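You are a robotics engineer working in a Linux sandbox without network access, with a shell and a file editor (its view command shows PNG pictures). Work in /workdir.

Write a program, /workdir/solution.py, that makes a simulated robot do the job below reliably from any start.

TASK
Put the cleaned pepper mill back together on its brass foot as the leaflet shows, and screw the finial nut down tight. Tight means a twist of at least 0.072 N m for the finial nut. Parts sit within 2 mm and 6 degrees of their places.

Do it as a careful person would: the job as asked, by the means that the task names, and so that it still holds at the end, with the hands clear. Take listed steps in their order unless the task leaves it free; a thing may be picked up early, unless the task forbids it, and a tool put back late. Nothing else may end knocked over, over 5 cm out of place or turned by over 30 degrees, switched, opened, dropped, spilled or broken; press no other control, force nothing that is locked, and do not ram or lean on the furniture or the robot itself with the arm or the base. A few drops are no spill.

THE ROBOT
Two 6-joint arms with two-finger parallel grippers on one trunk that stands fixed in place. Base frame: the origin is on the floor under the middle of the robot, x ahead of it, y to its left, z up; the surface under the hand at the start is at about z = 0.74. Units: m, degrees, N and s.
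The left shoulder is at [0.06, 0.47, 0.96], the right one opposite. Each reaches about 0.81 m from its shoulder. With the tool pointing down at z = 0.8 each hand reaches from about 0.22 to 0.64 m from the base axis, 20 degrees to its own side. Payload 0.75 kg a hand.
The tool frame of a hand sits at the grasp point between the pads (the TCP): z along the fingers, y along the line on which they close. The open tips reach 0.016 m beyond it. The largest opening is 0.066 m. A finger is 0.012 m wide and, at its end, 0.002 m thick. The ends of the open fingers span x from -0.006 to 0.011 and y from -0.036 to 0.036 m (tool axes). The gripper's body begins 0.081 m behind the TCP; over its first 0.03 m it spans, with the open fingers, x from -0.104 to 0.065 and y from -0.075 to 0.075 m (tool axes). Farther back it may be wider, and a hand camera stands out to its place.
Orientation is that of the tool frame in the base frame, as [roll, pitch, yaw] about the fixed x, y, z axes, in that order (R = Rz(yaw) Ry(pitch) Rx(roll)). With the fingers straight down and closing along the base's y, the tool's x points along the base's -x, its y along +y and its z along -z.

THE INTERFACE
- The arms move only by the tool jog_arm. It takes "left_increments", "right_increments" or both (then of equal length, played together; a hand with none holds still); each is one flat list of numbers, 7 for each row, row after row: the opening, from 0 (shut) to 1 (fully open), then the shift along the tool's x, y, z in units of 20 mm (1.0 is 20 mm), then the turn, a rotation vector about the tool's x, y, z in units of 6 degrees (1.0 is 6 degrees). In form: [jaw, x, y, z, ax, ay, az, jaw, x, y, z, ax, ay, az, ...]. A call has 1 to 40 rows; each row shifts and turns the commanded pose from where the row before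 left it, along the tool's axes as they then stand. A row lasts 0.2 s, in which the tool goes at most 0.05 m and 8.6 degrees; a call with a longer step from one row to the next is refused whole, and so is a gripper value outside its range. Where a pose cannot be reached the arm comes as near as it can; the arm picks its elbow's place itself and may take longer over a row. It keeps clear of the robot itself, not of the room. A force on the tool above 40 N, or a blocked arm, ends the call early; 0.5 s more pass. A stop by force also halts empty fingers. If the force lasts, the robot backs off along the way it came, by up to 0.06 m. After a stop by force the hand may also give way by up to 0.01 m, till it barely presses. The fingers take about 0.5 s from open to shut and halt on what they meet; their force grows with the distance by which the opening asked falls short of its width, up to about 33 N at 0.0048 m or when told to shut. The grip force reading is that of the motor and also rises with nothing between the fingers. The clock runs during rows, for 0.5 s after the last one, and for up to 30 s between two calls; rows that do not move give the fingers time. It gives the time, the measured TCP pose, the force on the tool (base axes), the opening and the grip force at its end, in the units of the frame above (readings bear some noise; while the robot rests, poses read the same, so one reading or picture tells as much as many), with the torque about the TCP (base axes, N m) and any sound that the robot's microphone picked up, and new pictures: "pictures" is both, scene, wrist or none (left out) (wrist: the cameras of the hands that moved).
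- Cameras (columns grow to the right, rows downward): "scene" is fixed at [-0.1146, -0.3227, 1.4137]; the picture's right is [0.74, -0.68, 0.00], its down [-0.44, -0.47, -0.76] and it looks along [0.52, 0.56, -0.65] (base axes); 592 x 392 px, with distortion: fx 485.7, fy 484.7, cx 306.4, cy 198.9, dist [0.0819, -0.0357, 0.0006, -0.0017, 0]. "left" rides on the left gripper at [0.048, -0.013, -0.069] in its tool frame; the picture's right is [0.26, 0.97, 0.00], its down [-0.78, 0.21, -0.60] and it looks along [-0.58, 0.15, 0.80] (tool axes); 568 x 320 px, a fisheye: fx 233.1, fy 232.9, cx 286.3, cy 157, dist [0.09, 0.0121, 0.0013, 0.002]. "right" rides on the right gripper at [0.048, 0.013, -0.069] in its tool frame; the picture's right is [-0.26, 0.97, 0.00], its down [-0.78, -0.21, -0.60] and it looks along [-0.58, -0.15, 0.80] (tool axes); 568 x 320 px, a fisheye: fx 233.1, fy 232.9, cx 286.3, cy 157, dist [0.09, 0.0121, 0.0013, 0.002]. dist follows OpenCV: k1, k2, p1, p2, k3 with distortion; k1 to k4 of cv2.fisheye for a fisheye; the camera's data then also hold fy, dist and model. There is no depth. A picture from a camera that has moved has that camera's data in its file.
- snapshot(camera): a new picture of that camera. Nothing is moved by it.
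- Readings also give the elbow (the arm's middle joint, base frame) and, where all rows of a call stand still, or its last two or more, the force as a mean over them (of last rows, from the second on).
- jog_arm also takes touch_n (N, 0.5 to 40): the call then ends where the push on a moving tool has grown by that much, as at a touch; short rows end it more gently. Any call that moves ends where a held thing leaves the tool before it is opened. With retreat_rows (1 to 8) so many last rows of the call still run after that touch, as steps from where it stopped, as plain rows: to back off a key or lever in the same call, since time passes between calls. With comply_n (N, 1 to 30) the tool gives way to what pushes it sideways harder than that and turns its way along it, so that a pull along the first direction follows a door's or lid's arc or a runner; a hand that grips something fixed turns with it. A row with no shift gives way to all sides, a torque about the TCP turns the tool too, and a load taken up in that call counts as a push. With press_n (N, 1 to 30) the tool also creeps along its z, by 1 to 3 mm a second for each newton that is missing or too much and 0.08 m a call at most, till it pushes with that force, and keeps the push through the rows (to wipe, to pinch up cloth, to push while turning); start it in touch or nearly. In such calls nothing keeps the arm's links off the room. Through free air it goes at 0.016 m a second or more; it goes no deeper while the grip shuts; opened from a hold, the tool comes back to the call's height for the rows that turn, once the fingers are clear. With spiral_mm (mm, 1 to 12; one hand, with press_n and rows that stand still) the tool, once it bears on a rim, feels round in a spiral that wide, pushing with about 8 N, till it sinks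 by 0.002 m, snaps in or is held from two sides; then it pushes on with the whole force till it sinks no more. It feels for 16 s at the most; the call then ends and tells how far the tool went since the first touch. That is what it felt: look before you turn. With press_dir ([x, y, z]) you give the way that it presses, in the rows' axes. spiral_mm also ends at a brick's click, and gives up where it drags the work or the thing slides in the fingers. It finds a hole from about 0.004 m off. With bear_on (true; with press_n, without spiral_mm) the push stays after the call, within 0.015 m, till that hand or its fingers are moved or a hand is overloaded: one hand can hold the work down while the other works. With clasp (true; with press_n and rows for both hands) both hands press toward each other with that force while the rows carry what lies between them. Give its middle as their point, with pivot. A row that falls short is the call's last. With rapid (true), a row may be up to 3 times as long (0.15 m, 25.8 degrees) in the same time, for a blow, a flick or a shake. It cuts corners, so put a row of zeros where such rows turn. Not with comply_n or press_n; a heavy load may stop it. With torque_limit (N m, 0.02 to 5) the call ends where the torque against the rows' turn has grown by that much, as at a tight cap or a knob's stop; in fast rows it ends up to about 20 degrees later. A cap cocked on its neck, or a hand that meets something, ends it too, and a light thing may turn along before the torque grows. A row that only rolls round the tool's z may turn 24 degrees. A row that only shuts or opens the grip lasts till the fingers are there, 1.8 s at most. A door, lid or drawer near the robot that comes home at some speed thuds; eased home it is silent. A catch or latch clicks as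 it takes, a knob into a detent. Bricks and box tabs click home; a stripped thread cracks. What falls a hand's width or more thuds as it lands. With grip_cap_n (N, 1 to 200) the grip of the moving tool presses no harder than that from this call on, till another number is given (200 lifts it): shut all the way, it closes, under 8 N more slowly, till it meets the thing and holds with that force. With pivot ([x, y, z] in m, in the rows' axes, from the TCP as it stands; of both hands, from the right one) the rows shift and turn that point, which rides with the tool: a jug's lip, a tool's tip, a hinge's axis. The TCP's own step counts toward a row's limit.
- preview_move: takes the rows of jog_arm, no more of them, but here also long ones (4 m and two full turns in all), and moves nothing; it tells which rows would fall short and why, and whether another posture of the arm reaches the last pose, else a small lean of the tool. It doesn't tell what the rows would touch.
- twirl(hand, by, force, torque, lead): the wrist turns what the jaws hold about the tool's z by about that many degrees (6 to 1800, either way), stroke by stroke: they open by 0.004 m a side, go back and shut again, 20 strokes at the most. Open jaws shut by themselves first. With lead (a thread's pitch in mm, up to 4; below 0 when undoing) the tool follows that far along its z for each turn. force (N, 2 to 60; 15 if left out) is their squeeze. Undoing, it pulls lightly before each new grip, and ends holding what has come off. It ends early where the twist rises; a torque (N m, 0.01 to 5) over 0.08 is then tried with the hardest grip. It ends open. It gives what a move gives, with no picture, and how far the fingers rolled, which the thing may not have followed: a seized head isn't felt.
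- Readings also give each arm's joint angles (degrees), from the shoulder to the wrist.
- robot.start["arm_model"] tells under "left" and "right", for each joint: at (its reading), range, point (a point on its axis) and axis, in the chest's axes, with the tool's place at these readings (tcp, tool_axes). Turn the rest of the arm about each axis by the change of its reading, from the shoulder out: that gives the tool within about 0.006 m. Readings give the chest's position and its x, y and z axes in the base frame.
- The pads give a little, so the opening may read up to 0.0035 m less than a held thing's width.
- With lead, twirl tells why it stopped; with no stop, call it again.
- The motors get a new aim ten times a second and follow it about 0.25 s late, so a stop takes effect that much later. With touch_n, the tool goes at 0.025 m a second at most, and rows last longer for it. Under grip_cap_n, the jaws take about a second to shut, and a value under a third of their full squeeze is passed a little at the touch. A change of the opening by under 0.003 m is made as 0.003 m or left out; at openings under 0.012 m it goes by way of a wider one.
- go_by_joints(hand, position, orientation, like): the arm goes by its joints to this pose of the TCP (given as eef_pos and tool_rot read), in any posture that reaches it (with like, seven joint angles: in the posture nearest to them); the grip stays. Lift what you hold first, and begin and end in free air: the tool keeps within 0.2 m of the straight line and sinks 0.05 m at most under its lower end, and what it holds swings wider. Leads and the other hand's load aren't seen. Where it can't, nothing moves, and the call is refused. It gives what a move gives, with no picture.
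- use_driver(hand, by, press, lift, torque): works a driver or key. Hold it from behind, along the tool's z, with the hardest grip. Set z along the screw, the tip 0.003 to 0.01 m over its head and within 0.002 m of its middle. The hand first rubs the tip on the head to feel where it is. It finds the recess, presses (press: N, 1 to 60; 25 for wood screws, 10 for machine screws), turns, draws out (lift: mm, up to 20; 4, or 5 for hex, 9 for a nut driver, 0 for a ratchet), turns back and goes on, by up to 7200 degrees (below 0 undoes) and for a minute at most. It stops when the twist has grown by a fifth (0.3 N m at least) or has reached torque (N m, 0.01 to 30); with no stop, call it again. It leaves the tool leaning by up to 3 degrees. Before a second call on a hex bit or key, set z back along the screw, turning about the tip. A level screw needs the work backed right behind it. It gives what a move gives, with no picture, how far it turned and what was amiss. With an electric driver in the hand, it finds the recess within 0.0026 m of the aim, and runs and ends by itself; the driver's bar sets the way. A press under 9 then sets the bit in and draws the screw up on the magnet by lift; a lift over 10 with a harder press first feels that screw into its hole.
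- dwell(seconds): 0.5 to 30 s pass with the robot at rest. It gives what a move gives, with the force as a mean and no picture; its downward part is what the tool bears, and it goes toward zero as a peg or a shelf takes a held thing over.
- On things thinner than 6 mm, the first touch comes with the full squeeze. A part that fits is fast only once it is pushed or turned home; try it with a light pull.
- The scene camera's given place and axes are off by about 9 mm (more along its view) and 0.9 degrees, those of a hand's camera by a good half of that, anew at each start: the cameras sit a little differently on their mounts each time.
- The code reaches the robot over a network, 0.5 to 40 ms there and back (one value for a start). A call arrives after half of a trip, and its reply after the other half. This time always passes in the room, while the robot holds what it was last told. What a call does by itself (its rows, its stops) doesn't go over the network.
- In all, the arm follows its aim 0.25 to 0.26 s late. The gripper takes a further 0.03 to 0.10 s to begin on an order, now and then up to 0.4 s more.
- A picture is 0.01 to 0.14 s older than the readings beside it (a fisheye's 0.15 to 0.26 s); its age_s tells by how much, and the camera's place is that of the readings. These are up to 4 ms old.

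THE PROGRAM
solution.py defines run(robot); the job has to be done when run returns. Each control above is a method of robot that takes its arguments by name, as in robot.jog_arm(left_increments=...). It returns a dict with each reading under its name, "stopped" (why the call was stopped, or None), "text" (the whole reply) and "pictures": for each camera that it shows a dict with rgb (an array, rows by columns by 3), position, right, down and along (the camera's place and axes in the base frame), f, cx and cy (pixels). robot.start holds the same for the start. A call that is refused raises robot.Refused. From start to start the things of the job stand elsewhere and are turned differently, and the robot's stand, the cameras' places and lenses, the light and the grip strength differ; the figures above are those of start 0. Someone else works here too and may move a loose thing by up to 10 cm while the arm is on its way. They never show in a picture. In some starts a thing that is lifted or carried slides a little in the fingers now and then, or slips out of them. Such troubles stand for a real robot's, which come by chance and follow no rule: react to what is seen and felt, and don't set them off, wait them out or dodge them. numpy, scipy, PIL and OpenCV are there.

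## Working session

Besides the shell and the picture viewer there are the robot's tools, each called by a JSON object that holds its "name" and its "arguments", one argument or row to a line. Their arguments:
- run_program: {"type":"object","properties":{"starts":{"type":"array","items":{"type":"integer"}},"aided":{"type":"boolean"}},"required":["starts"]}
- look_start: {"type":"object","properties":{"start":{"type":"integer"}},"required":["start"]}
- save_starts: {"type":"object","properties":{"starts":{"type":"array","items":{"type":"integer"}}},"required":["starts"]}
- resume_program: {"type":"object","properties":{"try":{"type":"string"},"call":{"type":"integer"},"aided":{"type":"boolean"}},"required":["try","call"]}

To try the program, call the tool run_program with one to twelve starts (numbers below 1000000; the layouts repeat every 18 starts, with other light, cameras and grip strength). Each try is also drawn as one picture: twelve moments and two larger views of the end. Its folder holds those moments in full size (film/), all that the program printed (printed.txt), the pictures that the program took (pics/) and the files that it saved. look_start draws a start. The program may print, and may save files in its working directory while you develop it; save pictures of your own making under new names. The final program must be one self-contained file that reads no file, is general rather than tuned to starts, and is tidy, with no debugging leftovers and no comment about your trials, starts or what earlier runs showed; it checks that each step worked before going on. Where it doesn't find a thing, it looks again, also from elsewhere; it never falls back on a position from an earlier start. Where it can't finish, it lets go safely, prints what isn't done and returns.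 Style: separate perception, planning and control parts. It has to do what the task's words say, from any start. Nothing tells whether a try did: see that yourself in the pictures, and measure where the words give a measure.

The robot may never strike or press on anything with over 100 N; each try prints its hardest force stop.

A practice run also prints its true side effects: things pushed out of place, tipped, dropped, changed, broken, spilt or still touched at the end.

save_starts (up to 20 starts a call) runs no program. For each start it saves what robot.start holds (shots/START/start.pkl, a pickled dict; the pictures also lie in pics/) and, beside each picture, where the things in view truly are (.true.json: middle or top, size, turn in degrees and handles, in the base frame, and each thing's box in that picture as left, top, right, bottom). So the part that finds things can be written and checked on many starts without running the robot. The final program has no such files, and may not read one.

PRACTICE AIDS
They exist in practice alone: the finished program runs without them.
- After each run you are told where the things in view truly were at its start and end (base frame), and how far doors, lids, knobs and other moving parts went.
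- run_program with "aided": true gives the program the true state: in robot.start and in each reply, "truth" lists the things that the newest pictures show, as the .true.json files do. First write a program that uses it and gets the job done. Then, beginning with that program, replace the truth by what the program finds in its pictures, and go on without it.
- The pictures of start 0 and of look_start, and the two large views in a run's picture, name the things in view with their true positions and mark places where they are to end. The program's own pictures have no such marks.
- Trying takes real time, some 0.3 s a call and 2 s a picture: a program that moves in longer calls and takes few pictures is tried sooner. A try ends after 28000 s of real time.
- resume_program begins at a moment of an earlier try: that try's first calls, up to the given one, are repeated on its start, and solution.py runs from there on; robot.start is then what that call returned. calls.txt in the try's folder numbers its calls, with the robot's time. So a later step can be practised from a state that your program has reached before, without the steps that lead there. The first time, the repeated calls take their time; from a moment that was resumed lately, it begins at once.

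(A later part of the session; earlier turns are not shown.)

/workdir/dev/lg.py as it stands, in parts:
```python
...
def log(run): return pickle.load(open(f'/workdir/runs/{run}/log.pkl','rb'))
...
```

```bash
cd /workdir; ls dev runs v | head -150; cat dev/build.py dev/wrap.py dev/res.py dev/r1.py dev/r2.py dev/lg.py
```

```text
dev:
__pycache__
a1.py
a2.py
a3.py
a4.py
a5.py
a6.py
a7.py
a8.py
a9.py
b1.py
b2.py
build.py
cam.py
dry.py
e_arm.py
ex.py
ex2.py
lg.py
lib0.py
lib1.py
mont.py
plot.py
r1.py
r2.py
res.py
shapes0.py
survey0.py
sv.py
t1.py
t2.py
t3.py
t4.py
t5.py
t6.py
t7.py
t8.py
t9.py
u1.py
u2.py
u3.py
u4.py
u5.py
u6.py
u7.py
u8.py
u9.py
w1.py
w2.py
w3.py
w4.py
w5.py
w6.py
w7.py
w8.py
w9.py
wrap.py
x1.py
x2.py
y1.py
y2.py
y3.py
y4.py
y5.py
y6.py
y7.py
y8.py
y9.py
z1.py
z2.py
z3.py

runs:
002_start0
003_start0
004_start0
004_start13
004_start9
005_start0
005_start1
005_start11
005_start12
005_start13
005_start16
005_start2
005_start3
005_start4
005_start5
005_start6
005_start8
006_start13
007_start13
008_start13
009_start13
010_start13
011_start13
012_start13
013_start13
014_start13
015_start13
016_start13
017_start13
017_start2
018_start13
019_start13
019_start2
019_start5
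020_start0
020_start11
020_start13
020_start14
021_start0
021_start1
021_start13
021_start2
021_start3
021_start4
021_start5
021_start6
022_start13
023_start0
023_start13
023_start14
023_start3
023_start4
023_start7

v:
a.png
a5.pkl
b.png
built.py
c.png
cal.pkl
cal13.pkl
cls.pkl
finger.pkl
finger2.pkl
list.txt
m_left0.png
m_left1.png
m_right0.png
m_right1.png
m_scene0.png
m_scene1.png
ref.pkl
import glob,re,sys
parts=[re.sub(r'\Afrom \w+ import \*\n','',open(f).read()).strip('\n') for f in sorted(glob.glob('/workdir/src/*.py'))]
open('/workdir/v/built.py','w').write('\n\n\n'.join(parts)+'\n')
if 'final' in sys.argv: open('/workdir/solution.py','w').write(open('/workdir/v/built.py').read())
else: open('/workdir/solution.py','w').write("import sys;sys.path.insert(0,'/workdir/dev')\nimport wrap\ndef run(robot): wrap.go('/workdir/v/built.py',robot)\n")
"""development wrapper: logs calls, pictures and truth around the real program"""
import sys,pickle,traceback,glob,os,json;sys.path[:0]=['/workdir/dev']
import numpy as np
np.set_printoptions(precision=1,suppress=True,linewidth=200)
SKIP={'run','go','insist','_send','_picture','g','<lambda>','<module>','follow','move','send','picture','main','<listcomp>','resume','f'}
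class Counted:
    def __init__(s,r,n=0): s.r=r;s.n=n;s.start=r.start;s.Refused=r.Refused
    def __getattr__(s,k):
        def f(**a): s.n+=1;return getattr(s.r,k)(**a)
        return f
def dump(G,job,robot,name):
    class P(pickle.Pickler):
        def persistent_id(s,o):
            if isinstance(o,G['Part']): return o.name
            if o is robot: return 'robot'
    P(open('state_%s_%d.pkl'%(name.replace(' ',''),robot.n),'wb')).dump(job)
def load(G,robot,path):
    class U(pickle.Unpickler):
        def persistent_load(s,i): return robot if i=='robot' else [p for p in G['PARTS'] if p.name==i][0]
    return U(open(path,'rb')).load()
cur={}
def install(G,robot):
    LOG=[];Arm=G['Arm'];Job=G['Job'];cur['log']=LOG
    def where():
        return '/'.join(f.name for f in traceback.extract_stack()[:-2] if f.filename=='prog.py' and f.name not in SKIP)
    send=Arm.send;picture=Arm.picture;init=Job.__init__
    def _init(s,*a): init(s,*a);cur['job']=s
    def _send(s,*a,**k):
        try: return send(s,*a,**k)
        finally:
            j=cur['job'];r=s.reply
            LOG.append(dict(k='move',w=where(),h=s.hand,t=r['time'],n=robot.n,aim=s.aim,q=s.q,gap=s.gap,pose=s.pose,f=r[s.hand+'_ft_force'],mf=r.get(s.hand+'_mean force'),tq=r[s.hand+'_ft_torque'],built=j.scene.built,held=j.scene.held and j.scene.held.name,spot=j.hold and j.hold.spot))
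            x=[l[:110] for l in r['text'].split('\n') if not l.startswith(('time','left_','right_','chest','left joints','right joints','stops so far'))]
            if x: print('  ! %.0f'%r['time'],where(),x)
    def _picture(s):
        got={}
        class R:
            def snapshot(_,**k): got.update(robot.snapshot(**k));return got
        s.robot=R()
        try: p=picture(s)
        finally: s.robot=robot
        j=cur['job'];d=dict(got['pictures'][s.hand]);d['rgb']=G['cv2'].imencode('.png',d['rgb'])[1]
        tr={t['name']:t for t in got.get('truth',[])}
        LOG.append(dict(k='pic',w=where(),h=s.hand,t=s.reply['time'],n=robot.n,q=s.q,gap=s.gap,data=d,truth=tr,model=(s.model.mount_at,s.model.mount_axes,s.model.errors),built=j.scene.built,held=j.scene.held and j.scene.held.name,spot=j.hold and j.hold.spot,marks={p.name:m.place for p,m in j.scene.marks.items()}))
        return p
    Arm.send=_send;Arm.picture=_picture;Job.__init__=_init
    side=open('trace.txt','w')
    def now(): return max(A.reply['time'] for A in cur['job'].arms.values())
    def _print(*a):
        t=' '.join(map(str,a));print('%.0f'%now(),t,file=side,flush=True)
        if not t.startswith(('turns','#')): print('%.0f'%now(),t,flush=True)
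    G['print']=_print
    def trace(name,save=False):
        f=getattr(Job,name)
        def g(s,*a,**k):
            d=[x.name if hasattr(x,'name') else '%s yaw %.0f tilt %.0f room %.0f at %s'%(x.hand,*np.degrees(G['yaw_and_tilt'](x.axes)),x.room*1e3,np.round(x.point[:2]*100)) for x in a if hasattr(x,'name') or hasattr(x,'room')]
            if save: dump(G,s,robot,name+str(s.scene.built))
            else: _print('#',name,*d)
            return f(s,*a,**k)
        setattr(Job,name,g)
    for n in ('take','set_down','thread'):
        if hasattr(Job,n): trace(n)
    for n in ('fit','tighten','recover','place_foot','inspect'):
        if hasattr(Job,n): trace(n,True)
    return LOG
def go(path,robot,main=None,state=None):
    import types;m=types.ModuleType('prog');sys.modules['prog']=m;G=m.__dict__
    src=open(path).read();open('prog.py','w').write(src)
    robot=Counted(robot,int(state[:-4].split('_')[-1]) if state else 0)
    exec(compile(src,'prog.py','exec'),G);LOG=install(G,robot)
    try:
        if state: cur['job']=load(G,robot,state);main(G,cur['job'])
        elif main: main(G,robot)
        else: G['run'](robot)
    except Exception as e: print('ENDED',repr(e),[(f.name,f.lineno) for f in traceback.extract_tb(e.__traceback__)[-4:]])
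    finally:
        pickle.dump(LOG,open('log.pkl','wb'));print('calls',robot.n)
import sys,glob
run,state,mod=sys.argv[1:4]
f=sorted(glob.glob(f'/workdir/runs/{run}/state_{state}_*.pkl'),key=lambda f:int(f[:-4].split('_')[-1]))[int(sys.argv[4]) if len(sys.argv)>4 else 0]
open('/workdir/solution.py','w').write(f"import sys;sys.path.insert(0,'/workdir/dev')\nimport wrap,{mod}\ndef run(robot): wrap.go('/workdir/v/built.py',robot,{mod}.main,'{f}')\n")
print(run,'call',f[:-4].split('_')[-1])
import numpy as np
def main(G,job):
    globals().update({k:v for k,v in G.items() if not k.startswith('__') and k!='print'})
    arm=job.arm;robot=arm.robot
    spot=np.array([0.7*MM,0,FINGER_END+NUT.grip]);place=at_height(job.scene.place(FOOT),TABLE+NUT.seat)
    axes=tool_axes(arm.model.polar(place)[0]+job.STROKE)
    for push in (0,4,8):
        arm.roll(job.STROKE);arm.sync()
        arm.line(place+UP*8*MM-axes@spot,axes,rest=2)
        fit=locate(arm.picture(),NUT.shape,place,6*MM)
        if push==0:
            print('empty',[round(arm.roll(arm.aim[5]-8*DEG),2) for _ in range(8)])
            for lim in (0.02,0.04):
                try: arm.send([arm.aim-ROLL*2*DEG*k for k in range(1,11)],rest=0,torque_limit=lim);print('empty',lim,'no stop')
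                except Trouble as e: print('empty',lim,e)
            arm.roll(job.STROKE);arm.sync()
        job.close_on(NUT,fit.place+UP*2*MM,spot,60)
        for lim in (0.02,0.04,0.06,0.08,0.1,0.13):
            arm.relax()
            if push: arm.push(push)
            q=arm.q[5]
            try: arm.send([arm.aim-ROLL*1.5*DEG*k for k in range(1,11)],rest=0,torque_limit=lim);s='no stop'
            except Trouble as e: s='STOP'
            print(push,lim,s,'turned %.1f'%((q-arm.q[5])/DEG),'tz',arm.reply[arm.hand+'_ft_torque'][2],'fz',arm.reply[arm.hand+'_ft_force'][2],'z %.1f'%(arm.place_of([0,0,FINGER_END])[2]*1e3-740))
        place=at_height(arm.place_of(spot),TABLE+NUT.seat)
        arm.relax();arm.open(opening(NUT))
import numpy as np
def main(G,robot):
    globals().update({k:v for k,v in G.items() if not k.startswith('__') and k!='print'})
    job=Job(robot);job.survey();S=job.scene;PL=job.planner
    rng=np.random.default_rng(int(S.place(FOOT)[0]*1e5))
    def truth(): return {t['name']:t for t in robot.snapshot(camera='scene')['truth']}
    out=[];T={}
    for part in PARTS[1:]:
        try:
            st=PL.grasp(part,S.place(part),HANDS)
            if not st: continue
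            job.take(part,st);arm=job.arm
            places,apart=PL.open_places(part)
            ok=[i for i in range(len(places)) if PL.builds(arm.hand,places[i]+[.03,0,0]) and 0.27<places[i][0]<S.leaflet[0]-0.08 and S.margin(places[i])>0.1]
            i=max(ok,key=lambda i:min(apart[i],0.07)+rng.uniform(0,0.02));pl=places[i]
            mode=rng.choice(['high','high','tilt'])
            b,d=arm.model.polar(pl)
            if mode=='high':
                ax=tool_axes(b);job.go(arm.model.from_polar(b-0.06/d,d,0.96),ax)
                path=arm.joint_path([(arm.model.from_polar(b+0.09/d,d,0.96),ax)],0.03);aims=[arm.aim]+[q+arm.lag(q)[0] for q in path]
                rows=[r for p in itertools.pairwise(aims) for r in arm.rows(*p)]
                for r in rows[1:]: r[0]=1.0
                arm.jaw=1.0;arm.aim=aims[-1];arm.read(robot.jog_arm(**{arm.hand+'_increments':[float(v) for r in rows for v in r]},pictures='none'))
            else:
                ax=tool_axes(b+math.pi/2*rng.choice([-1,1]),rng.uniform(45,75)*DEG);job.go(at_height(pl,0.96),ax);arm.line(at_height(pl,0.90));arm.open(0.066);arm.line(at_height(pl,0.96))
            S.held=None;job.go(at_height(pl,0.96),tool_axes(b));robot.dwell(seconds=1)
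            import wrap
            arm.picture();T.update(wrap.cur['log'][-1]['truth']);T.update(truth());t=T[part.name]
            out.append('%s %s: tilt %d, %.0f cm off, z %.3f'%(part.name,mode,t['tilt'],norm((t['centre']-pl)[:2])*100,t['centre'][2]))
            S.marks[part]=Mark(at_height(t['centre'],TABLE))
        except Trouble as e:
            out.append('%s: %s'%(part.name,str(e)[:30]));job.recover()
            if S.held: job.arm.open(0.066);S.held=None
    print('; '.join(out))
    for hand in HANDS:
        job.use(hand).jaw=1.0
        for *point,yaw,tilt in VIEWS[hand]:
            job.go(np.array(point),tool_axes(yaw*DEG,tilt*DEG));job.arm.picture();T.update(wrap.cur['log'][-1]['truth'])
    for part in PARTS[1:]: S.marks[part]=Mark(at_height(T[part.name]['centre'],TABLE))
    for hand in HANDS:
        for part in PARTS[1:]:
            pl=S.place(part)
            if T[part.name]['tilt']<10 or T[part.name]['centre'][2]<0.7 or hand!=min(HANDS,key=lambda h:job.arms[h].model.polar(pl)[1]): continue
            arm=job.use(hand);b=arm.model.polar(pl)[0]
            for turns in (range(-150,-59,30),range(-30,31,30),range(60,151,30)):
                st=PL.stance(hand,pl,[(tool_axes(b+t*DEG),np.array([0.004,0,0.016+0.06])) for t in turns],0.066,PL.obstacles(part))
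                if st and st.room>0.008:
                    try: job.go(st.point,st.axes);arm.picture()
                    except Trouble as e: print(e);job.recover()
import sys;sys.path[:0]=['/workdir/dev','/workdir/src']
from i_job import *
import pickle,mont,time,glob
np.set_printoptions(precision=2,suppress=True,linewidth=200)
BY={p.name:p for p in PARTS}
def log(run): return pickle.load(open(f'/workdir/runs/{run}/log.pkl','rb'))
def pic(r):
    m=ArmModel(r['h'],*r['model'][:2]);m.set_errors(r['model'][2]);d=dict(r['data']);d['rgb']=cv2.imdecode(d['rgb'],1)
    p=Picture(d,m,r['q'],r['gap']);p.r=r;return p
def pics(run,f=lambda r:True): return [pic(r) for r in log(run) if r['k']=='pic' and f(r)]
def crop(p,shape=None,place=None,centre=None,size=70,zoom=3,color=(0,0,255)):
    c=p.project(place+UP*shape.height/2 if centre is None else centre).round().astype(int)
    im=cv2.copyMakeBorder(p.rgb[...,::-1],200,200,200,200,0);c=c.clip(-100,[660,410]);im=im[c[1]+200-size:c[1]+200+size,c[0]+200-size:c[0]+200+size]
    im=cv2.resize(im,None,fx=zoom,fy=zoom,interpolation=cv2.INTER_CUBIC)
    if shape:
        pts=shape.contours(p.eye-place,0.0025)[0]+place
        for u in (p.project(pts[p.shows(pts)])-c+size+0.5)*zoom-0.5: cv2.circle(im,tuple(u.round().astype(int)),1,color,-1)
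    return im
```

```bash
cd /workdir; cat runs/022_start13/printed.txt | cut -c1-170 | head -60; cat dev/b1.py dev/b2.py
```

```text
empty [0.11, 0.06, 0.16, 0.11, 0.16, 0.15, 0.12, 0.14]
empty 0.02 no stop
empty 0.04 no stop
0 0.02 no stop turned 14.7 tz 0.21 fz -2.1 z 128.4
0 0.04 no stop turned 14.5 tz 0.17 fz -1.7 z 128.6
0 0.06 no stop turned 14.9 tz 0.12 fz -1.3 z 128.5
0 0.08 no stop turned 14.8 tz 0.16 fz -0.9 z 128.5
0 0.1 no stop turned 14.7 tz 0.1 fz -1.5 z 128.4
0 0.13 no stop turned 14.6 tz 0.15 fz -1.4 z 128.4
  ! 942  ['stopped in row 3 (left hand): the torque grew by the amount asked; the commanded pose is now the measured one']
4 0.02 STOP turned 2.8 tz -0.1 fz -2.6 z 130.9
  ! 946  ['stopped in row 4 (left hand): the torque grew by the amount asked; the commanded pose is now the measured one']
4 0.04 STOP turned 1.9 tz -0.16 fz -3.1 z 130.7
  ! 950  ['stopped in row 4 (left hand): the torque grew by the amount asked; the commanded pose is now the measured one']
4 0.06 STOP turned 2.0 tz -0.2 fz -2.4 z 130.7
  ! 955  ['stopped in row 7 (left hand): the torque grew by the amount asked; the commanded pose is now the measured one']
4 0.08 STOP turned 6.9 tz -0.21 fz 1.3 z 130.5
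4 0.1 no stop turned 13.7 tz 0.27 fz 11.0 z 130.4
4 0.13 no stop turned 14.0 tz 0.26 fz 12.7 z 130.3
  ! 980  ['stopped in row 4 (left hand): the torque grew by the amount asked; the commanded pose is now the measured one']
8 0.02 STOP turned 4.4 tz -0.07 fz 1.6 z 130.3
  ! 984  ['stopped in row 3 (left hand): the torque grew by the amount asked; the commanded pose is now the measured one']
8 0.04 STOP turned 2.1 tz -0.13 fz -2.7 z 129.8
  ! 987  ['stopped in row 3 (left hand): the torque grew by the amount asked; the commanded pose is now the measured one']
8 0.06 STOP turned 1.5 tz -0.19 fz -3.0 z 129.3
  ! 991  ['stopped in row 4 (left hand): the torque grew by the amount asked; the commanded pose is now the measured one']
8 0.08 STOP turned 2.0 tz -0.17 fz -3.0 z 129.2
  ! 995  ['stopped in row 4 (left hand): the torque grew by the amount asked; the commanded pose is now the measured one']
8 0.1 STOP turned 3.5 tz -0.18 fz 1.1 z 128.9
  ! 999  ['stopped in row 4 (left hand): the torque grew by the amount asked; the commanded pose is now the measured one']
8 0.13 STOP turned 4.0 tz -0.16 fz -1.8 z 128.6
calls 708
from lg import *
R={}
for run in sys.argv[1:]:
    P=pics(run,lambda r:r['w'].endswith('inspect/look'))
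    for p in P[1::2]:
        n=p.r['built'];part=PARTS[n-1];O=mill_shape(n).outlines
        base=locate(p,Shape(O[:-1],O[-1:]),p.r['marks']['mill foot'],4*MM)
        top=Shape(O[-1:],O[:-1])
        f=locate(p,top,base.place+UP*4*MM,8*MM,UP[None])
        far=locate(p,top,base.place+UP*(134*MM-part.seat+8*MM)/2,max(2*MM,(134*MM-part.seat-8*MM)/2),UP[None])
        R.setdefault(part.name,[]).append('%.1f(%.2f|%.2f b%.2f)'%((f.place-base.place)[2]*1e3,f.strength,far.strength,base.strength))
for k,v in R.items(): print(k.ljust(13),*v)
from lg import *
R={}
for run in sys.argv[1:]:
    L=[r for r in log(run) if r['k']=='pic']
    for i,r in enumerate(L):
        if r['w'].endswith('thread') and r['held']:
            g=[x for x in L[:i] if x['w'].endswith('take')][-1]
            p=pic(r);g=pic(g);part=BY[r['held']];pt,ax=p.tool;b=pt+ax@r['spot']
            t=r['truth'].get(part.name);tg=g.r['truth'].get(part.name)
            true=ax.T@(np.array(t['centre'])-pt)-g.tool[1].T@(np.array(tg['centre'])-g.tool[0]) if t and tg else np.zeros(3)
            f0=locate(g,part.shape,g.tool[0]+g.tool[1]@r['spot'],2*MM,ax.T[:0] if 0 else g.tool[1].T)
            d0=g.tool[1].T@(f0.place-g.tool[0])-r['spot']
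            f=locate(p,part.shape,b,5*MM,ax.T);d=ax.T@(f.place-b)
            f2=locate(p,part.shape,b,5*MM,ax.T[[0,2]]);d2=ax.T@(f2.place-b)
            f3=locate(p,part.shape,b,5*MM,ax.T[[2]]);d3=ax.T@(f3.place-b)
            R.setdefault(part.name,[]).append((true[2],d0[2],d[2],d2[2],d3[2],d2[0]))
            if abs(true[2])>0.0022: print(run,part.name,'true',true*1e3,'xyz',d*1e3,'xz',d2*1e3,'z',d3*1e3,f.strength,f2.strength,f3.strength)
for k,v in R.items():
    v=np.array(v)*1e3;v=v[abs(v[:,0])<2.2];print(k.ljust(13),len(v),'mean',v.mean(0),'sd',v.std(0))
```

```bash
cd /workdir/dev; cat > c1.py <<'E'
from lg import *
for r in log('022_start13'):
    if r['k']=='move' and r['t']>925: print('%.0f'%r['t'],r['w'][-28:].ljust(28),np.degrees(r['aim']-r['q']),np.degrees(r['q'][[1,2,5]]),'z %.1f'%(r['pose'][0][2]*1e3-756),r['f'],r['tq'][2],'%.1f'%(r['gap']*1e3))
E
python c1.py | cut -c1-190 | sed -n '1,70p'
```

```text
925 relax                        [ 0.   -1.02 -0.56  0.    0.    0.  ] [21.81 93.52 86.26] z 128.4 [-1.0, 0.7, -1.7] 0.07 20.9
929                              [ 0.03 -1.03 -0.55  0.04  0.05 -0.41] [21.82 93.5  71.67] z 128.4 [0.6, -0.4, -1.4] 0.15 20.9
930 relax                        [-0.   -1.02 -0.56  0.   -0.01  0.1 ] [21.82 93.5  71.58] z 128.4 [-1.0, 2.0, -1.6] 0.02 20.9
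931 open                         [ 0.02 -1.06 -0.49 -0.1  -0.08  0.16] [21.86 93.43 71.52] z 128.5 [-1.4, 1.2, -0.5] 0.02 38.9
933 roll                         [-0.03 -1.   -0.55 -0.02  0.06  0.09] [ 21.8   93.49 159.91] z 128.6 [0.4, -0.9, 0.1] -0.12 38.9
935 line                         [ 0.05 -1.72 -0.9  -0.08 -0.11  0.55] [ 21.13  92.63 162.13] z 137.8 [-0.9, 1.0, -5.7] -0.12 38.9
936 close_on/sink                [ 0.   -0.36 -0.1   0.12  0.05 -0.5 ] [ 21.48  92.98 162.22] z 133.5 [0.9, -1.2, 4.0] 0.08 38.9
937 close_on/sink                [-0.01 -0.28 -0.19 -0.16  0.21 -0.32] [ 21.59  93.28 162.05] z 131.2 [0.5, -1.9, 3.8] 0.13 38.9
939 close_on/grip                [-0.01 -0.35 -0.11 -0.12  0.1  -0.14] [ 21.66  93.2  161.87] z 131.0 [0.3, -1.3, 5.6] 0.08 20.4
940 relax                        [ 0.01 -0.95 -0.65 -0.03  0.11  0.03] [ 21.6   93.28 161.84] z 131.1 [-0.8, 1.9, -0.8] 0.06 20.4
941 push                         [-0.    0.06  0.3   0.03 -0.12 -0.02] [ 21.67  93.19 161.86] z 131.0 [-2.5, 3.0, 8.7] 0.02 20.4
942                              [ 0.   -1.02 -0.57  0.    0.    0.  ] [ 21.66  93.22 159.07] z 130.9 [-2.4, 4.4, -2.6] -0.1 20.4
943 relax                        [ 0.03 -1.03 -0.55 -0.1  -0.04  0.07] [ 21.68  93.21 159.  ] z 130.9 [-2.5, 4.4, -2.5] -0.06 20.4
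945 push                         [-0.03  0.14  0.19  0.09  0.07 -0.37] [ 21.67  93.22 159.37] z 130.8 [0.5, -1.7, 13.0] -0.21 20.4
946                              [ 0.   -1.02 -0.57  0.    0.    0.  ] [ 21.67  93.25 157.5 ] z 130.7 [-2.7, 5.2, -3.1] -0.16 20.4
947 relax                        [ 0.   -1.02 -0.57 -0.    0.01 -0.1 ] [ 21.67  93.26 157.6 ] z 130.7 [-2.3, 5.5, -0.8] -0.14 20.4
948 push                         [ 0.01  0.12  0.23 -0.01  0.   -0.19] [ 21.69  93.23 157.79] z 130.7 [2.0, -2.1, 12.4] -0.15 20.4
950                              [ 0.   -1.02 -0.57  0.    0.    0.  ] [ 21.68  93.24 155.83] z 130.7 [-1.8, 5.5, -2.4] -0.2 20.4
950 relax                        [ 0.   -1.02 -0.57 -0.    0.01 -0.1 ] [ 21.68  93.25 155.92] z 130.7 [-2.3, 5.1, -1.5] -0.14 20.4
952 push                         [-0.06  0.13  0.17  0.09  0.1  -0.39] [ 21.68  93.28 156.32] z 130.5 [0.1, 0.8, 11.2] -0.04 20.4
955                              [ 0.   -1.02 -0.57  0.    0.    0.  ] [ 21.71  93.23 149.43] z 130.5 [1.6, -3.0, 1.3] -0.21 20.4
956 relax                        [-0.01 -1.01 -0.58 -0.    0.01 -0.11] [ 21.7   93.25 149.54] z 130.5 [1.6, -1.7, 1.1] -0.17 20.4
957 push                         [ 0.01  0.14  0.21 -0.01  0.01 -0.18] [ 21.7   93.25 149.72] z 130.5 [0.6, -1.5, 10.7] -0.19 20.4
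961                              [ 0.02  0.17  0.13 -0.02  0.16 -1.53] [ 21.67  93.32 136.07] z 130.4 [0.2, -3.7, 11.0] 0.27 20.4
962 relax                        [-0.01 -1.02 -0.56  0.06 -0.06 -0.35] [ 21.67  93.32 136.41] z 130.4 [0.1, 2.7, -2.7] -0.08 20.4
964 push                         [-0.06  0.11  0.24  0.15  0.   -0.22] [ 21.7   93.29 136.64] z 130.3 [1.3, -3.0, 11.0] -0.2 20.4
967                              [ 0.06  0.15  0.15  0.05  0.2  -1.24] [ 21.66  93.38 122.65] z 130.3 [1.1, -4.2, 12.7] 0.26 20.4
968 relax                        [-0.05 -0.97 -0.62  0.14  0.05 -0.32] [ 21.61  93.43 122.97] z 130.4 [-1.1, 2.4, -0.6] -0.1 20.4
969 open                         [-0.08 -0.98 -0.61 -0.07 -0.06 -0.35] [ 21.62  93.42 123.  ] z 130.3 [0.9, -0.5, 0.2] -0.09 39.4
970 roll                         [-0.07 -0.98 -0.6   0.01 -0.05 -0.3 ] [ 21.62  93.41 160.3 ] z 130.3 [-0.9, -0.3, -0.4] -0.18 39.4
972 line                         [ 0.18 -1.75 -0.97  0.08 -0.01  0.34] [ 21.17  92.67 162.37] z 137.3 [-0.3, 0.3, -5.8] -0.07 39.4
973 close_on/sink                [ 0.16 -0.45 -0.06  0.06  0.06  0.35] [ 21.57  92.94 162.36] z 133.0 [2.0, -1.4, 3.4] -0.12 39.4
974 close_on/sink                [ 0.16 -0.33 -0.18  0.06  0.23  0.38] [ 21.6   93.22 162.33] z 131.4 [2.3, -1.7, 3.0] -0.07 39.4
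976 close_on/grip                [ 0.13 -0.34 -0.26  0.12  0.14  0.31] [ 21.62  93.3  162.39] z 130.9 [-0.8, 4.6, 2.6] -0.06 20.5
977 relax                        [ 0.   -1.06 -0.5   0.   -0.02 -0.  ] [ 21.66  93.24 162.4 ] z 130.9 [-0.6, 2.1, -1.6] 0.04 20.5
978 push                         [0.04 0.55 0.51 0.   0.   0.03] [ 21.69  93.21 162.36] z 130.8 [1.6, -4.2, 14.1] 0.0 20.5
980                              [ 0.   -1.02 -0.57  0.    0.    0.  ] [ 21.73  93.26 158.  ] z 130.3 [2.2, -4.4, 1.6] -0.07 20.4
981 relax                        [ 0.   -1.02 -0.57 -0.    0.01 -0.1 ] [ 21.72  93.26 158.09] z 130.3 [1.0, -3.1, 1.9] -0.07 20.4
982 push                         [-0.02  0.61  0.42  0.09  0.08 -0.26] [ 21.7   93.32 158.35] z 130.2 [0.1, 2.0, 13.6] -0.19 20.4
984                              [ 0.   -1.02 -0.56  0.    0.    0.  ] [ 21.75  93.33 156.23] z 129.8 [-1.7, 6.0, -2.7] -0.13 20.4
984 relax                        [ 0.   -1.02 -0.57 -0.    0.01 -0.1 ] [ 21.75  93.33 156.32] z 129.8 [-1.9, 5.2, -2.6] -0.11 20.4
986 push                         [-0.01  0.6   0.42  0.08  0.12 -0.64] [ 21.74  93.39 156.96] z 129.6 [0.5, -1.2, 15.6] -0.05 20.4
987                              [ 0.   -1.02 -0.56  0.    0.    0.  ] [ 21.76  93.4  155.42] z 129.3 [-2.3, 4.2, -3.0] -0.19 20.5
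988 relax                        [ 0.01 -1.   -0.59 -0.    0.02 -0.09] [ 21.74  93.43 155.51] z 129.3 [-2.5, 5.0, -2.0] -0.12 20.4
990 push                         [-0.    0.52  0.56  0.04 -0.1  -0.22] [ 21.81  93.35 155.73] z 129.2 [-0.3, 2.6, 14.5] -0.08 20.4
991                              [ 0.   -1.02 -0.56  0.    0.    0.  ] [ 21.79  93.37 153.72] z 129.2 [-2.5, 4.7, -3.0] -0.17 20.4
992 relax                        [ 0.   -1.02 -0.57 -0.    0.01 -0.1 ] [ 21.79  93.38 153.82] z 129.2 [-2.6, 4.1, -1.4] -0.14 20.4
993 push                         [-0.    0.63  0.38  0.04  0.19 -0.21] [ 21.74  93.48 154.02] z 129.2 [2.5, -5.4, 17.0] -0.15 20.4
995                              [ 0.   -1.02 -0.56  0.    0.    0.  ] [ 21.8   93.42 150.51] z 128.9 [2.0, -2.8, 1.1] -0.18 20.5
996 relax                        [-0.01 -1.01 -0.58 -0.    0.01 -0.01] [ 21.79  93.44 150.52] z 128.9 [1.6, -2.9, 1.3] -0.14 20.5
997 push                         [ 0.02  0.6   0.44 -0.01  0.04 -0.27] [ 21.78  93.47 150.79] z 128.8 [-0.4, 2.5, 14.4] -0.09 20.4
999                              [ 0.   -1.02 -0.56  0.    0.    0.  ] [ 21.8   93.5  146.78] z 128.6 [-1.7, 4.3, -1.8] -0.16 20.5
1000 relax                        [ 0.   -1.01 -0.56 -0.   -0.01 -0.1 ] [ 21.78  93.5  146.87] z 128.7 [-2.8, 4.7, -1.8] -0.16 20.5
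1001 open                         [-0.   -0.99 -0.65  0.24  0.08 -0.1 ] [ 21.77  93.58 146.88] z 128.5 [1.0, -0.8, -0.7] -0.1 39.5
```

```bash
cd /workdir/dev; python b1.py 021_start0 021_start1 021_start13 021_start3 021_start4 021_start5 021_start6 021_start2 | cut -c1-220; python b2.py 021_start0 021_start1 021_start13 021_start3 021_start4 021_start5 021_start6 021_start2 | cut -c1-200
```

```text
cone burr     -1.7(0.57|0.46 b0.85) -2.3(0.57|0.42 b0.71) -2.1(0.60|0.36 b0.79) -2.8(0.48|0.36 b0.69) -0.0(0.70|0.37 b0.87) -4.5(0.51|0.33 b0.73) -1.1(0.65|0.33 b0.70) -0.6(0.85|0.51 b0.99)
ring burr     -0.4(1.13|1.14 b0.81) -1.4(0.77|0.59 b0.61) -0.0(0.95|0.95 b0.67) -1.1(0.91|0.72 b0.67) 0.7(1.22|1.25 b0.84) -1.2(0.85|0.69 b0.63) 0.3(1.04|1.02 b0.67) 1.1(1.15|0.93 b0.96)
spring        -1.8(0.53|0.30 b0.88) -4.8(0.59|0.26 b0.83) -1.6(0.80|0.26 b0.82) -4.2(0.54|0.33 b0.76) -2.3(0.76|0.25 b0.95) -2.7(0.73|0.37 b0.80) -0.4(0.51|0.44 b0.75) -3.1(0.63|0.36 b1.03)
shaft guide   0.4(1.03|0.58 b0.71) 0.6(1.11|0.63 b0.61) 1.0(0.97|0.51 b0.63) 0.8(0.99|1.00 b0.63) 0.9(0.99|0.52 b0.75) 1.6(1.00|1.02 b0.62) 1.3(0.86|0.55 b0.63) 1.4(0.94|0.58 b0.87)
tall barrel   -2.8(0.62|0.61 b0.60) -1.3(0.65|0.53 b0.69) -1.0(0.81|0.81 b0.78) -1.2(0.65|0.63 b0.69) -1.1(0.86|0.86 b0.80) -1.4(0.82|0.66 b0.77)
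brass band    -2.3(1.06|0.71 b0.59) 0.2(0.96|0.53 b0.52) -1.2(0.92|0.91 b0.71) -2.7(0.99|0.61 b0.49) -1.4(1.08|0.68 b0.69) -0.5(0.99|0.99 b0.63)
short barrel  -2.1(0.70|0.22 b0.59) 2.0(0.94|0.94 b0.53) 0.4(0.85|0.25 b0.69) -0.5(0.83|0.26 b0.57) -0.9(0.80|0.20 b0.75) -2.2(0.88|0.26 b0.77)
drive plate   1.2(1.02|1.05 b0.55) 0.9(0.66|0.60 b0.71) 0.9(0.65|0.59 b0.78) 1.3(0.89|0.91 b0.66) 2.1(1.12|1.16 b0.76) 2.1(0.84|0.87 b0.79)
mill head     -0.3(0.77|0.31 b0.62) 1.2(0.68|0.27 b0.67) -0.2(0.81|0.30 b0.67) -0.5(0.66|0.27 b0.58) -0.5(0.86|0.33 b0.71) 0.5(0.84|0.34 b0.75)
finial nut    -0.3(0.81|0.44 b0.67) 0.6(0.89|0.37 b0.70) -0.7(0.85|0.37 b0.77) -1.4(0.77|0.32 b0.61) 0.6(0.67|0.30 b0.74) -0.3(0.80|0.33 b0.45)
021_start1 brass band true [-4.02  5.73  3.94] xyz [ 0.   -0.14  3.33] xz [0.03 0.   3.26] z [ 0.   -0.    3.33] 0.875826211451606 0.8636729673536695 0.863232012811751
021_start2 ring burr true [-1.75 -1.47  3.71] xyz [ 0.8  -0.55  2.38] xz [ 0.7  -0.    2.65] z [ 0.  -0.   3.9] 0.8816380837212947 0.8476011910636686 0.7996547424347507
cone burr     8 mean [ 0.62 -0.7  -0.74 -0.3  -0.15  0.1 ] sd [0.55 0.41 0.48 0.41 0.27 0.22]
ring burr     7 mean [-0.   -0.97 -0.88 -0.82 -0.29  0.35] sd [0.52 0.43 0.8  0.8  0.25 0.68]
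spring        8 mean [ 0.47  0.87  0.86 -0.77 -0.61  0.08] sd [0.81 2.06 2.32 1.14 1.22 0.41]
shaft guide   8 mean [-0.11 -0.51 -0.77 -0.77 -0.2   0.32] sd [0.58 0.39 0.39 0.37 0.24 0.16]
tall barrel   6 mean [ 0.47  1.2   0.63  0.11 -0.17 -0.09] sd [0.41 0.68 0.88 1.16 0.79 0.25]
brass band    6 mean [-0.34 -0.38 -1.37 -1.08 -0.25  0.77] sd [0.51 0.7  0.78 0.57 0.26 0.48]
short barrel  6 mean [-0.41 -0.92 -1.35 -0.86 -0.45  0.44] sd [0.37 0.51 0.59 0.48 0.33 0.29]
drive plate   6 mean [-0.14 -0.9  -1.35 -0.64  0.15  0.39] sd [0.61 0.58 0.59 0.57 1.01 0.19]
mill head     6 mean [ 0.46 -0.12 -0.51 -0.47 -0.25  0.36] sd [0.32 0.75 0.73 0.71 0.37 0.55]
finial nut    6 mean [-0.02 -0.79 -1.19 -0.66 -0.19  0.3 ] sd [0.51 0.58 0.81 0.76 0.25 0.5 ]
```

```bash
cd /workdir/dev; cat > c2.py <<'E'
from lg import *
run,t0,t1=sys.argv[1],float(sys.argv[2]),float(sys.argv[3])
for r in log(run):
    if t0<r['t']<t1:
        if r['k']=='move': print('%.0f'%r['t'],r['h'][0],r['w'][-24:].ljust(24),np.degrees(r['aim']-r['q']),np.degrees(r['q']).round(),(r['pose'][0]*1e3-[0,0,756]).round(1),r['f'],'%.1f'%(r['gap']*1e3))
        else: print('%.0f'%r['t'],'pic',r['w'][-24:],[(k,(np.array(v['centre'])*1e3).round(1),v['tilt']) for k,v in r['truth'].items() if k in sys.argv[4:]],[(k,(v*1e3).round(1)) for k,v in r['marks'].items() if k in sys.argv[4:]])
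E
cat ../runs/023_start7/trace.txt | grep -n -A2 -B1 "drive plate" | cut -c1-150; cat ../runs/023_start7/printed.txt | cut -c1-400
```

```text
7-248 # take short barrel right yaw 54 tilt 0 room 20 at [ 43. -17.]
8:273 # take drive plate right yaw 157 tilt 0 room 16 at [ 53. -11.]
9-292 # take mill head left yaw -30 tilt 0 room 50 at [33. 32.]
10-321 # take finial nut left yaw -88 tilt 0 room 15 at [52. 22.]
  ! 88 open ['heard: thud']
  ! 123 open ['heard: thud']
  ! 160 open ['heard: thud']
cone burr tilt: tilt 0, 6 cm off, z 0.749; ring burr tilt: tilt 0, 4 cm off, z 0.747; spring tilt: tilt 90, 18 cm off, z 0.747; shaft guide high: tilt 0, 4 cm off, z 0.744; tall barrel high: tilt 0, 5 cm off, z 0.764; brass band high: tilt 0, 5 cm off, z 0.746; short barrel high: tilt 0, 4 cm off, z 0.754; drive plate: the fingers don't get down rou; mill head high: tilt 0, 3 cm off, z 0.756; fini
calls 331
```

```bash
cd /workdir/dev; python c2.py 023_start7 276 293 "drive plate" | cut -c1-220
```

```text
279 r take                     [ 0.07 -0.15 -2.14 -0.13  0.82  0.31] [-37.  48.  34.   1.  98. 119.] [ 508.7 -133.4  201.6] [-18.3, -13.2, -4.9] 35.1
282 r take                     [-0.17 -2.23  1.95  0.03 -1.33  0.07] [-37.  64.  31.   1.  84. 119.] [ 534.6 -110.8   52.8] [-17.8, -13.9, 1.1] 35.1
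282 pic take/sight/look [('drive plate', array([ 538., -116.,  746.]), 0)] [('drive plate', array([ 535.5, -115.2,  740. ]))]
283 r take/line                [-0.1  -1.88  0.3  -0.29  0.02 -0.19] [-37.  67.  35.   1.  79. 118.] [ 529.4 -114.     6.3] [13.7, 10.1, -1.0] 35.1
283 pic take/sight/look [('drive plate', array([ 538., -116.,  746.]), 0)] [('drive plate', array([ 535.6, -114.9,  740. ]))]
284 r take/close_on/trim       [-0.14 -1.83  1.19  0.26 -1.13 -0.22] [-37.  67.  35.   1.  79. 118.] [ 532.  -113.    11.4] [-17.1, -14.1, 2.2] 35.1
285 r take/close_on/sink       [-0.13 -1.06  1.18 -0.05 -0.47 -0.24] [-37.  67.  35.   1.  79. 118.] [ 529.8 -115.8    1.9] [-13.4, -10.4, 5.7] 35.1
287 r recover/open             [-0.13 -1.06  1.23 -0.1  -0.61 -0.14] [-37.  67.  34.   1.  79. 118.] [ 529.7 -116.1    2.2] [-0.9, -0.1, -0.3] 47.0
292 r recover/line             [-0.03 -1.06 -3.21 -0.08  1.26  0.47] [-38.  48.  33.   1. 100. 118.] [ 503.3 -133.3  204.8] [-1.4, -2.0, -5.8] 47.0
```

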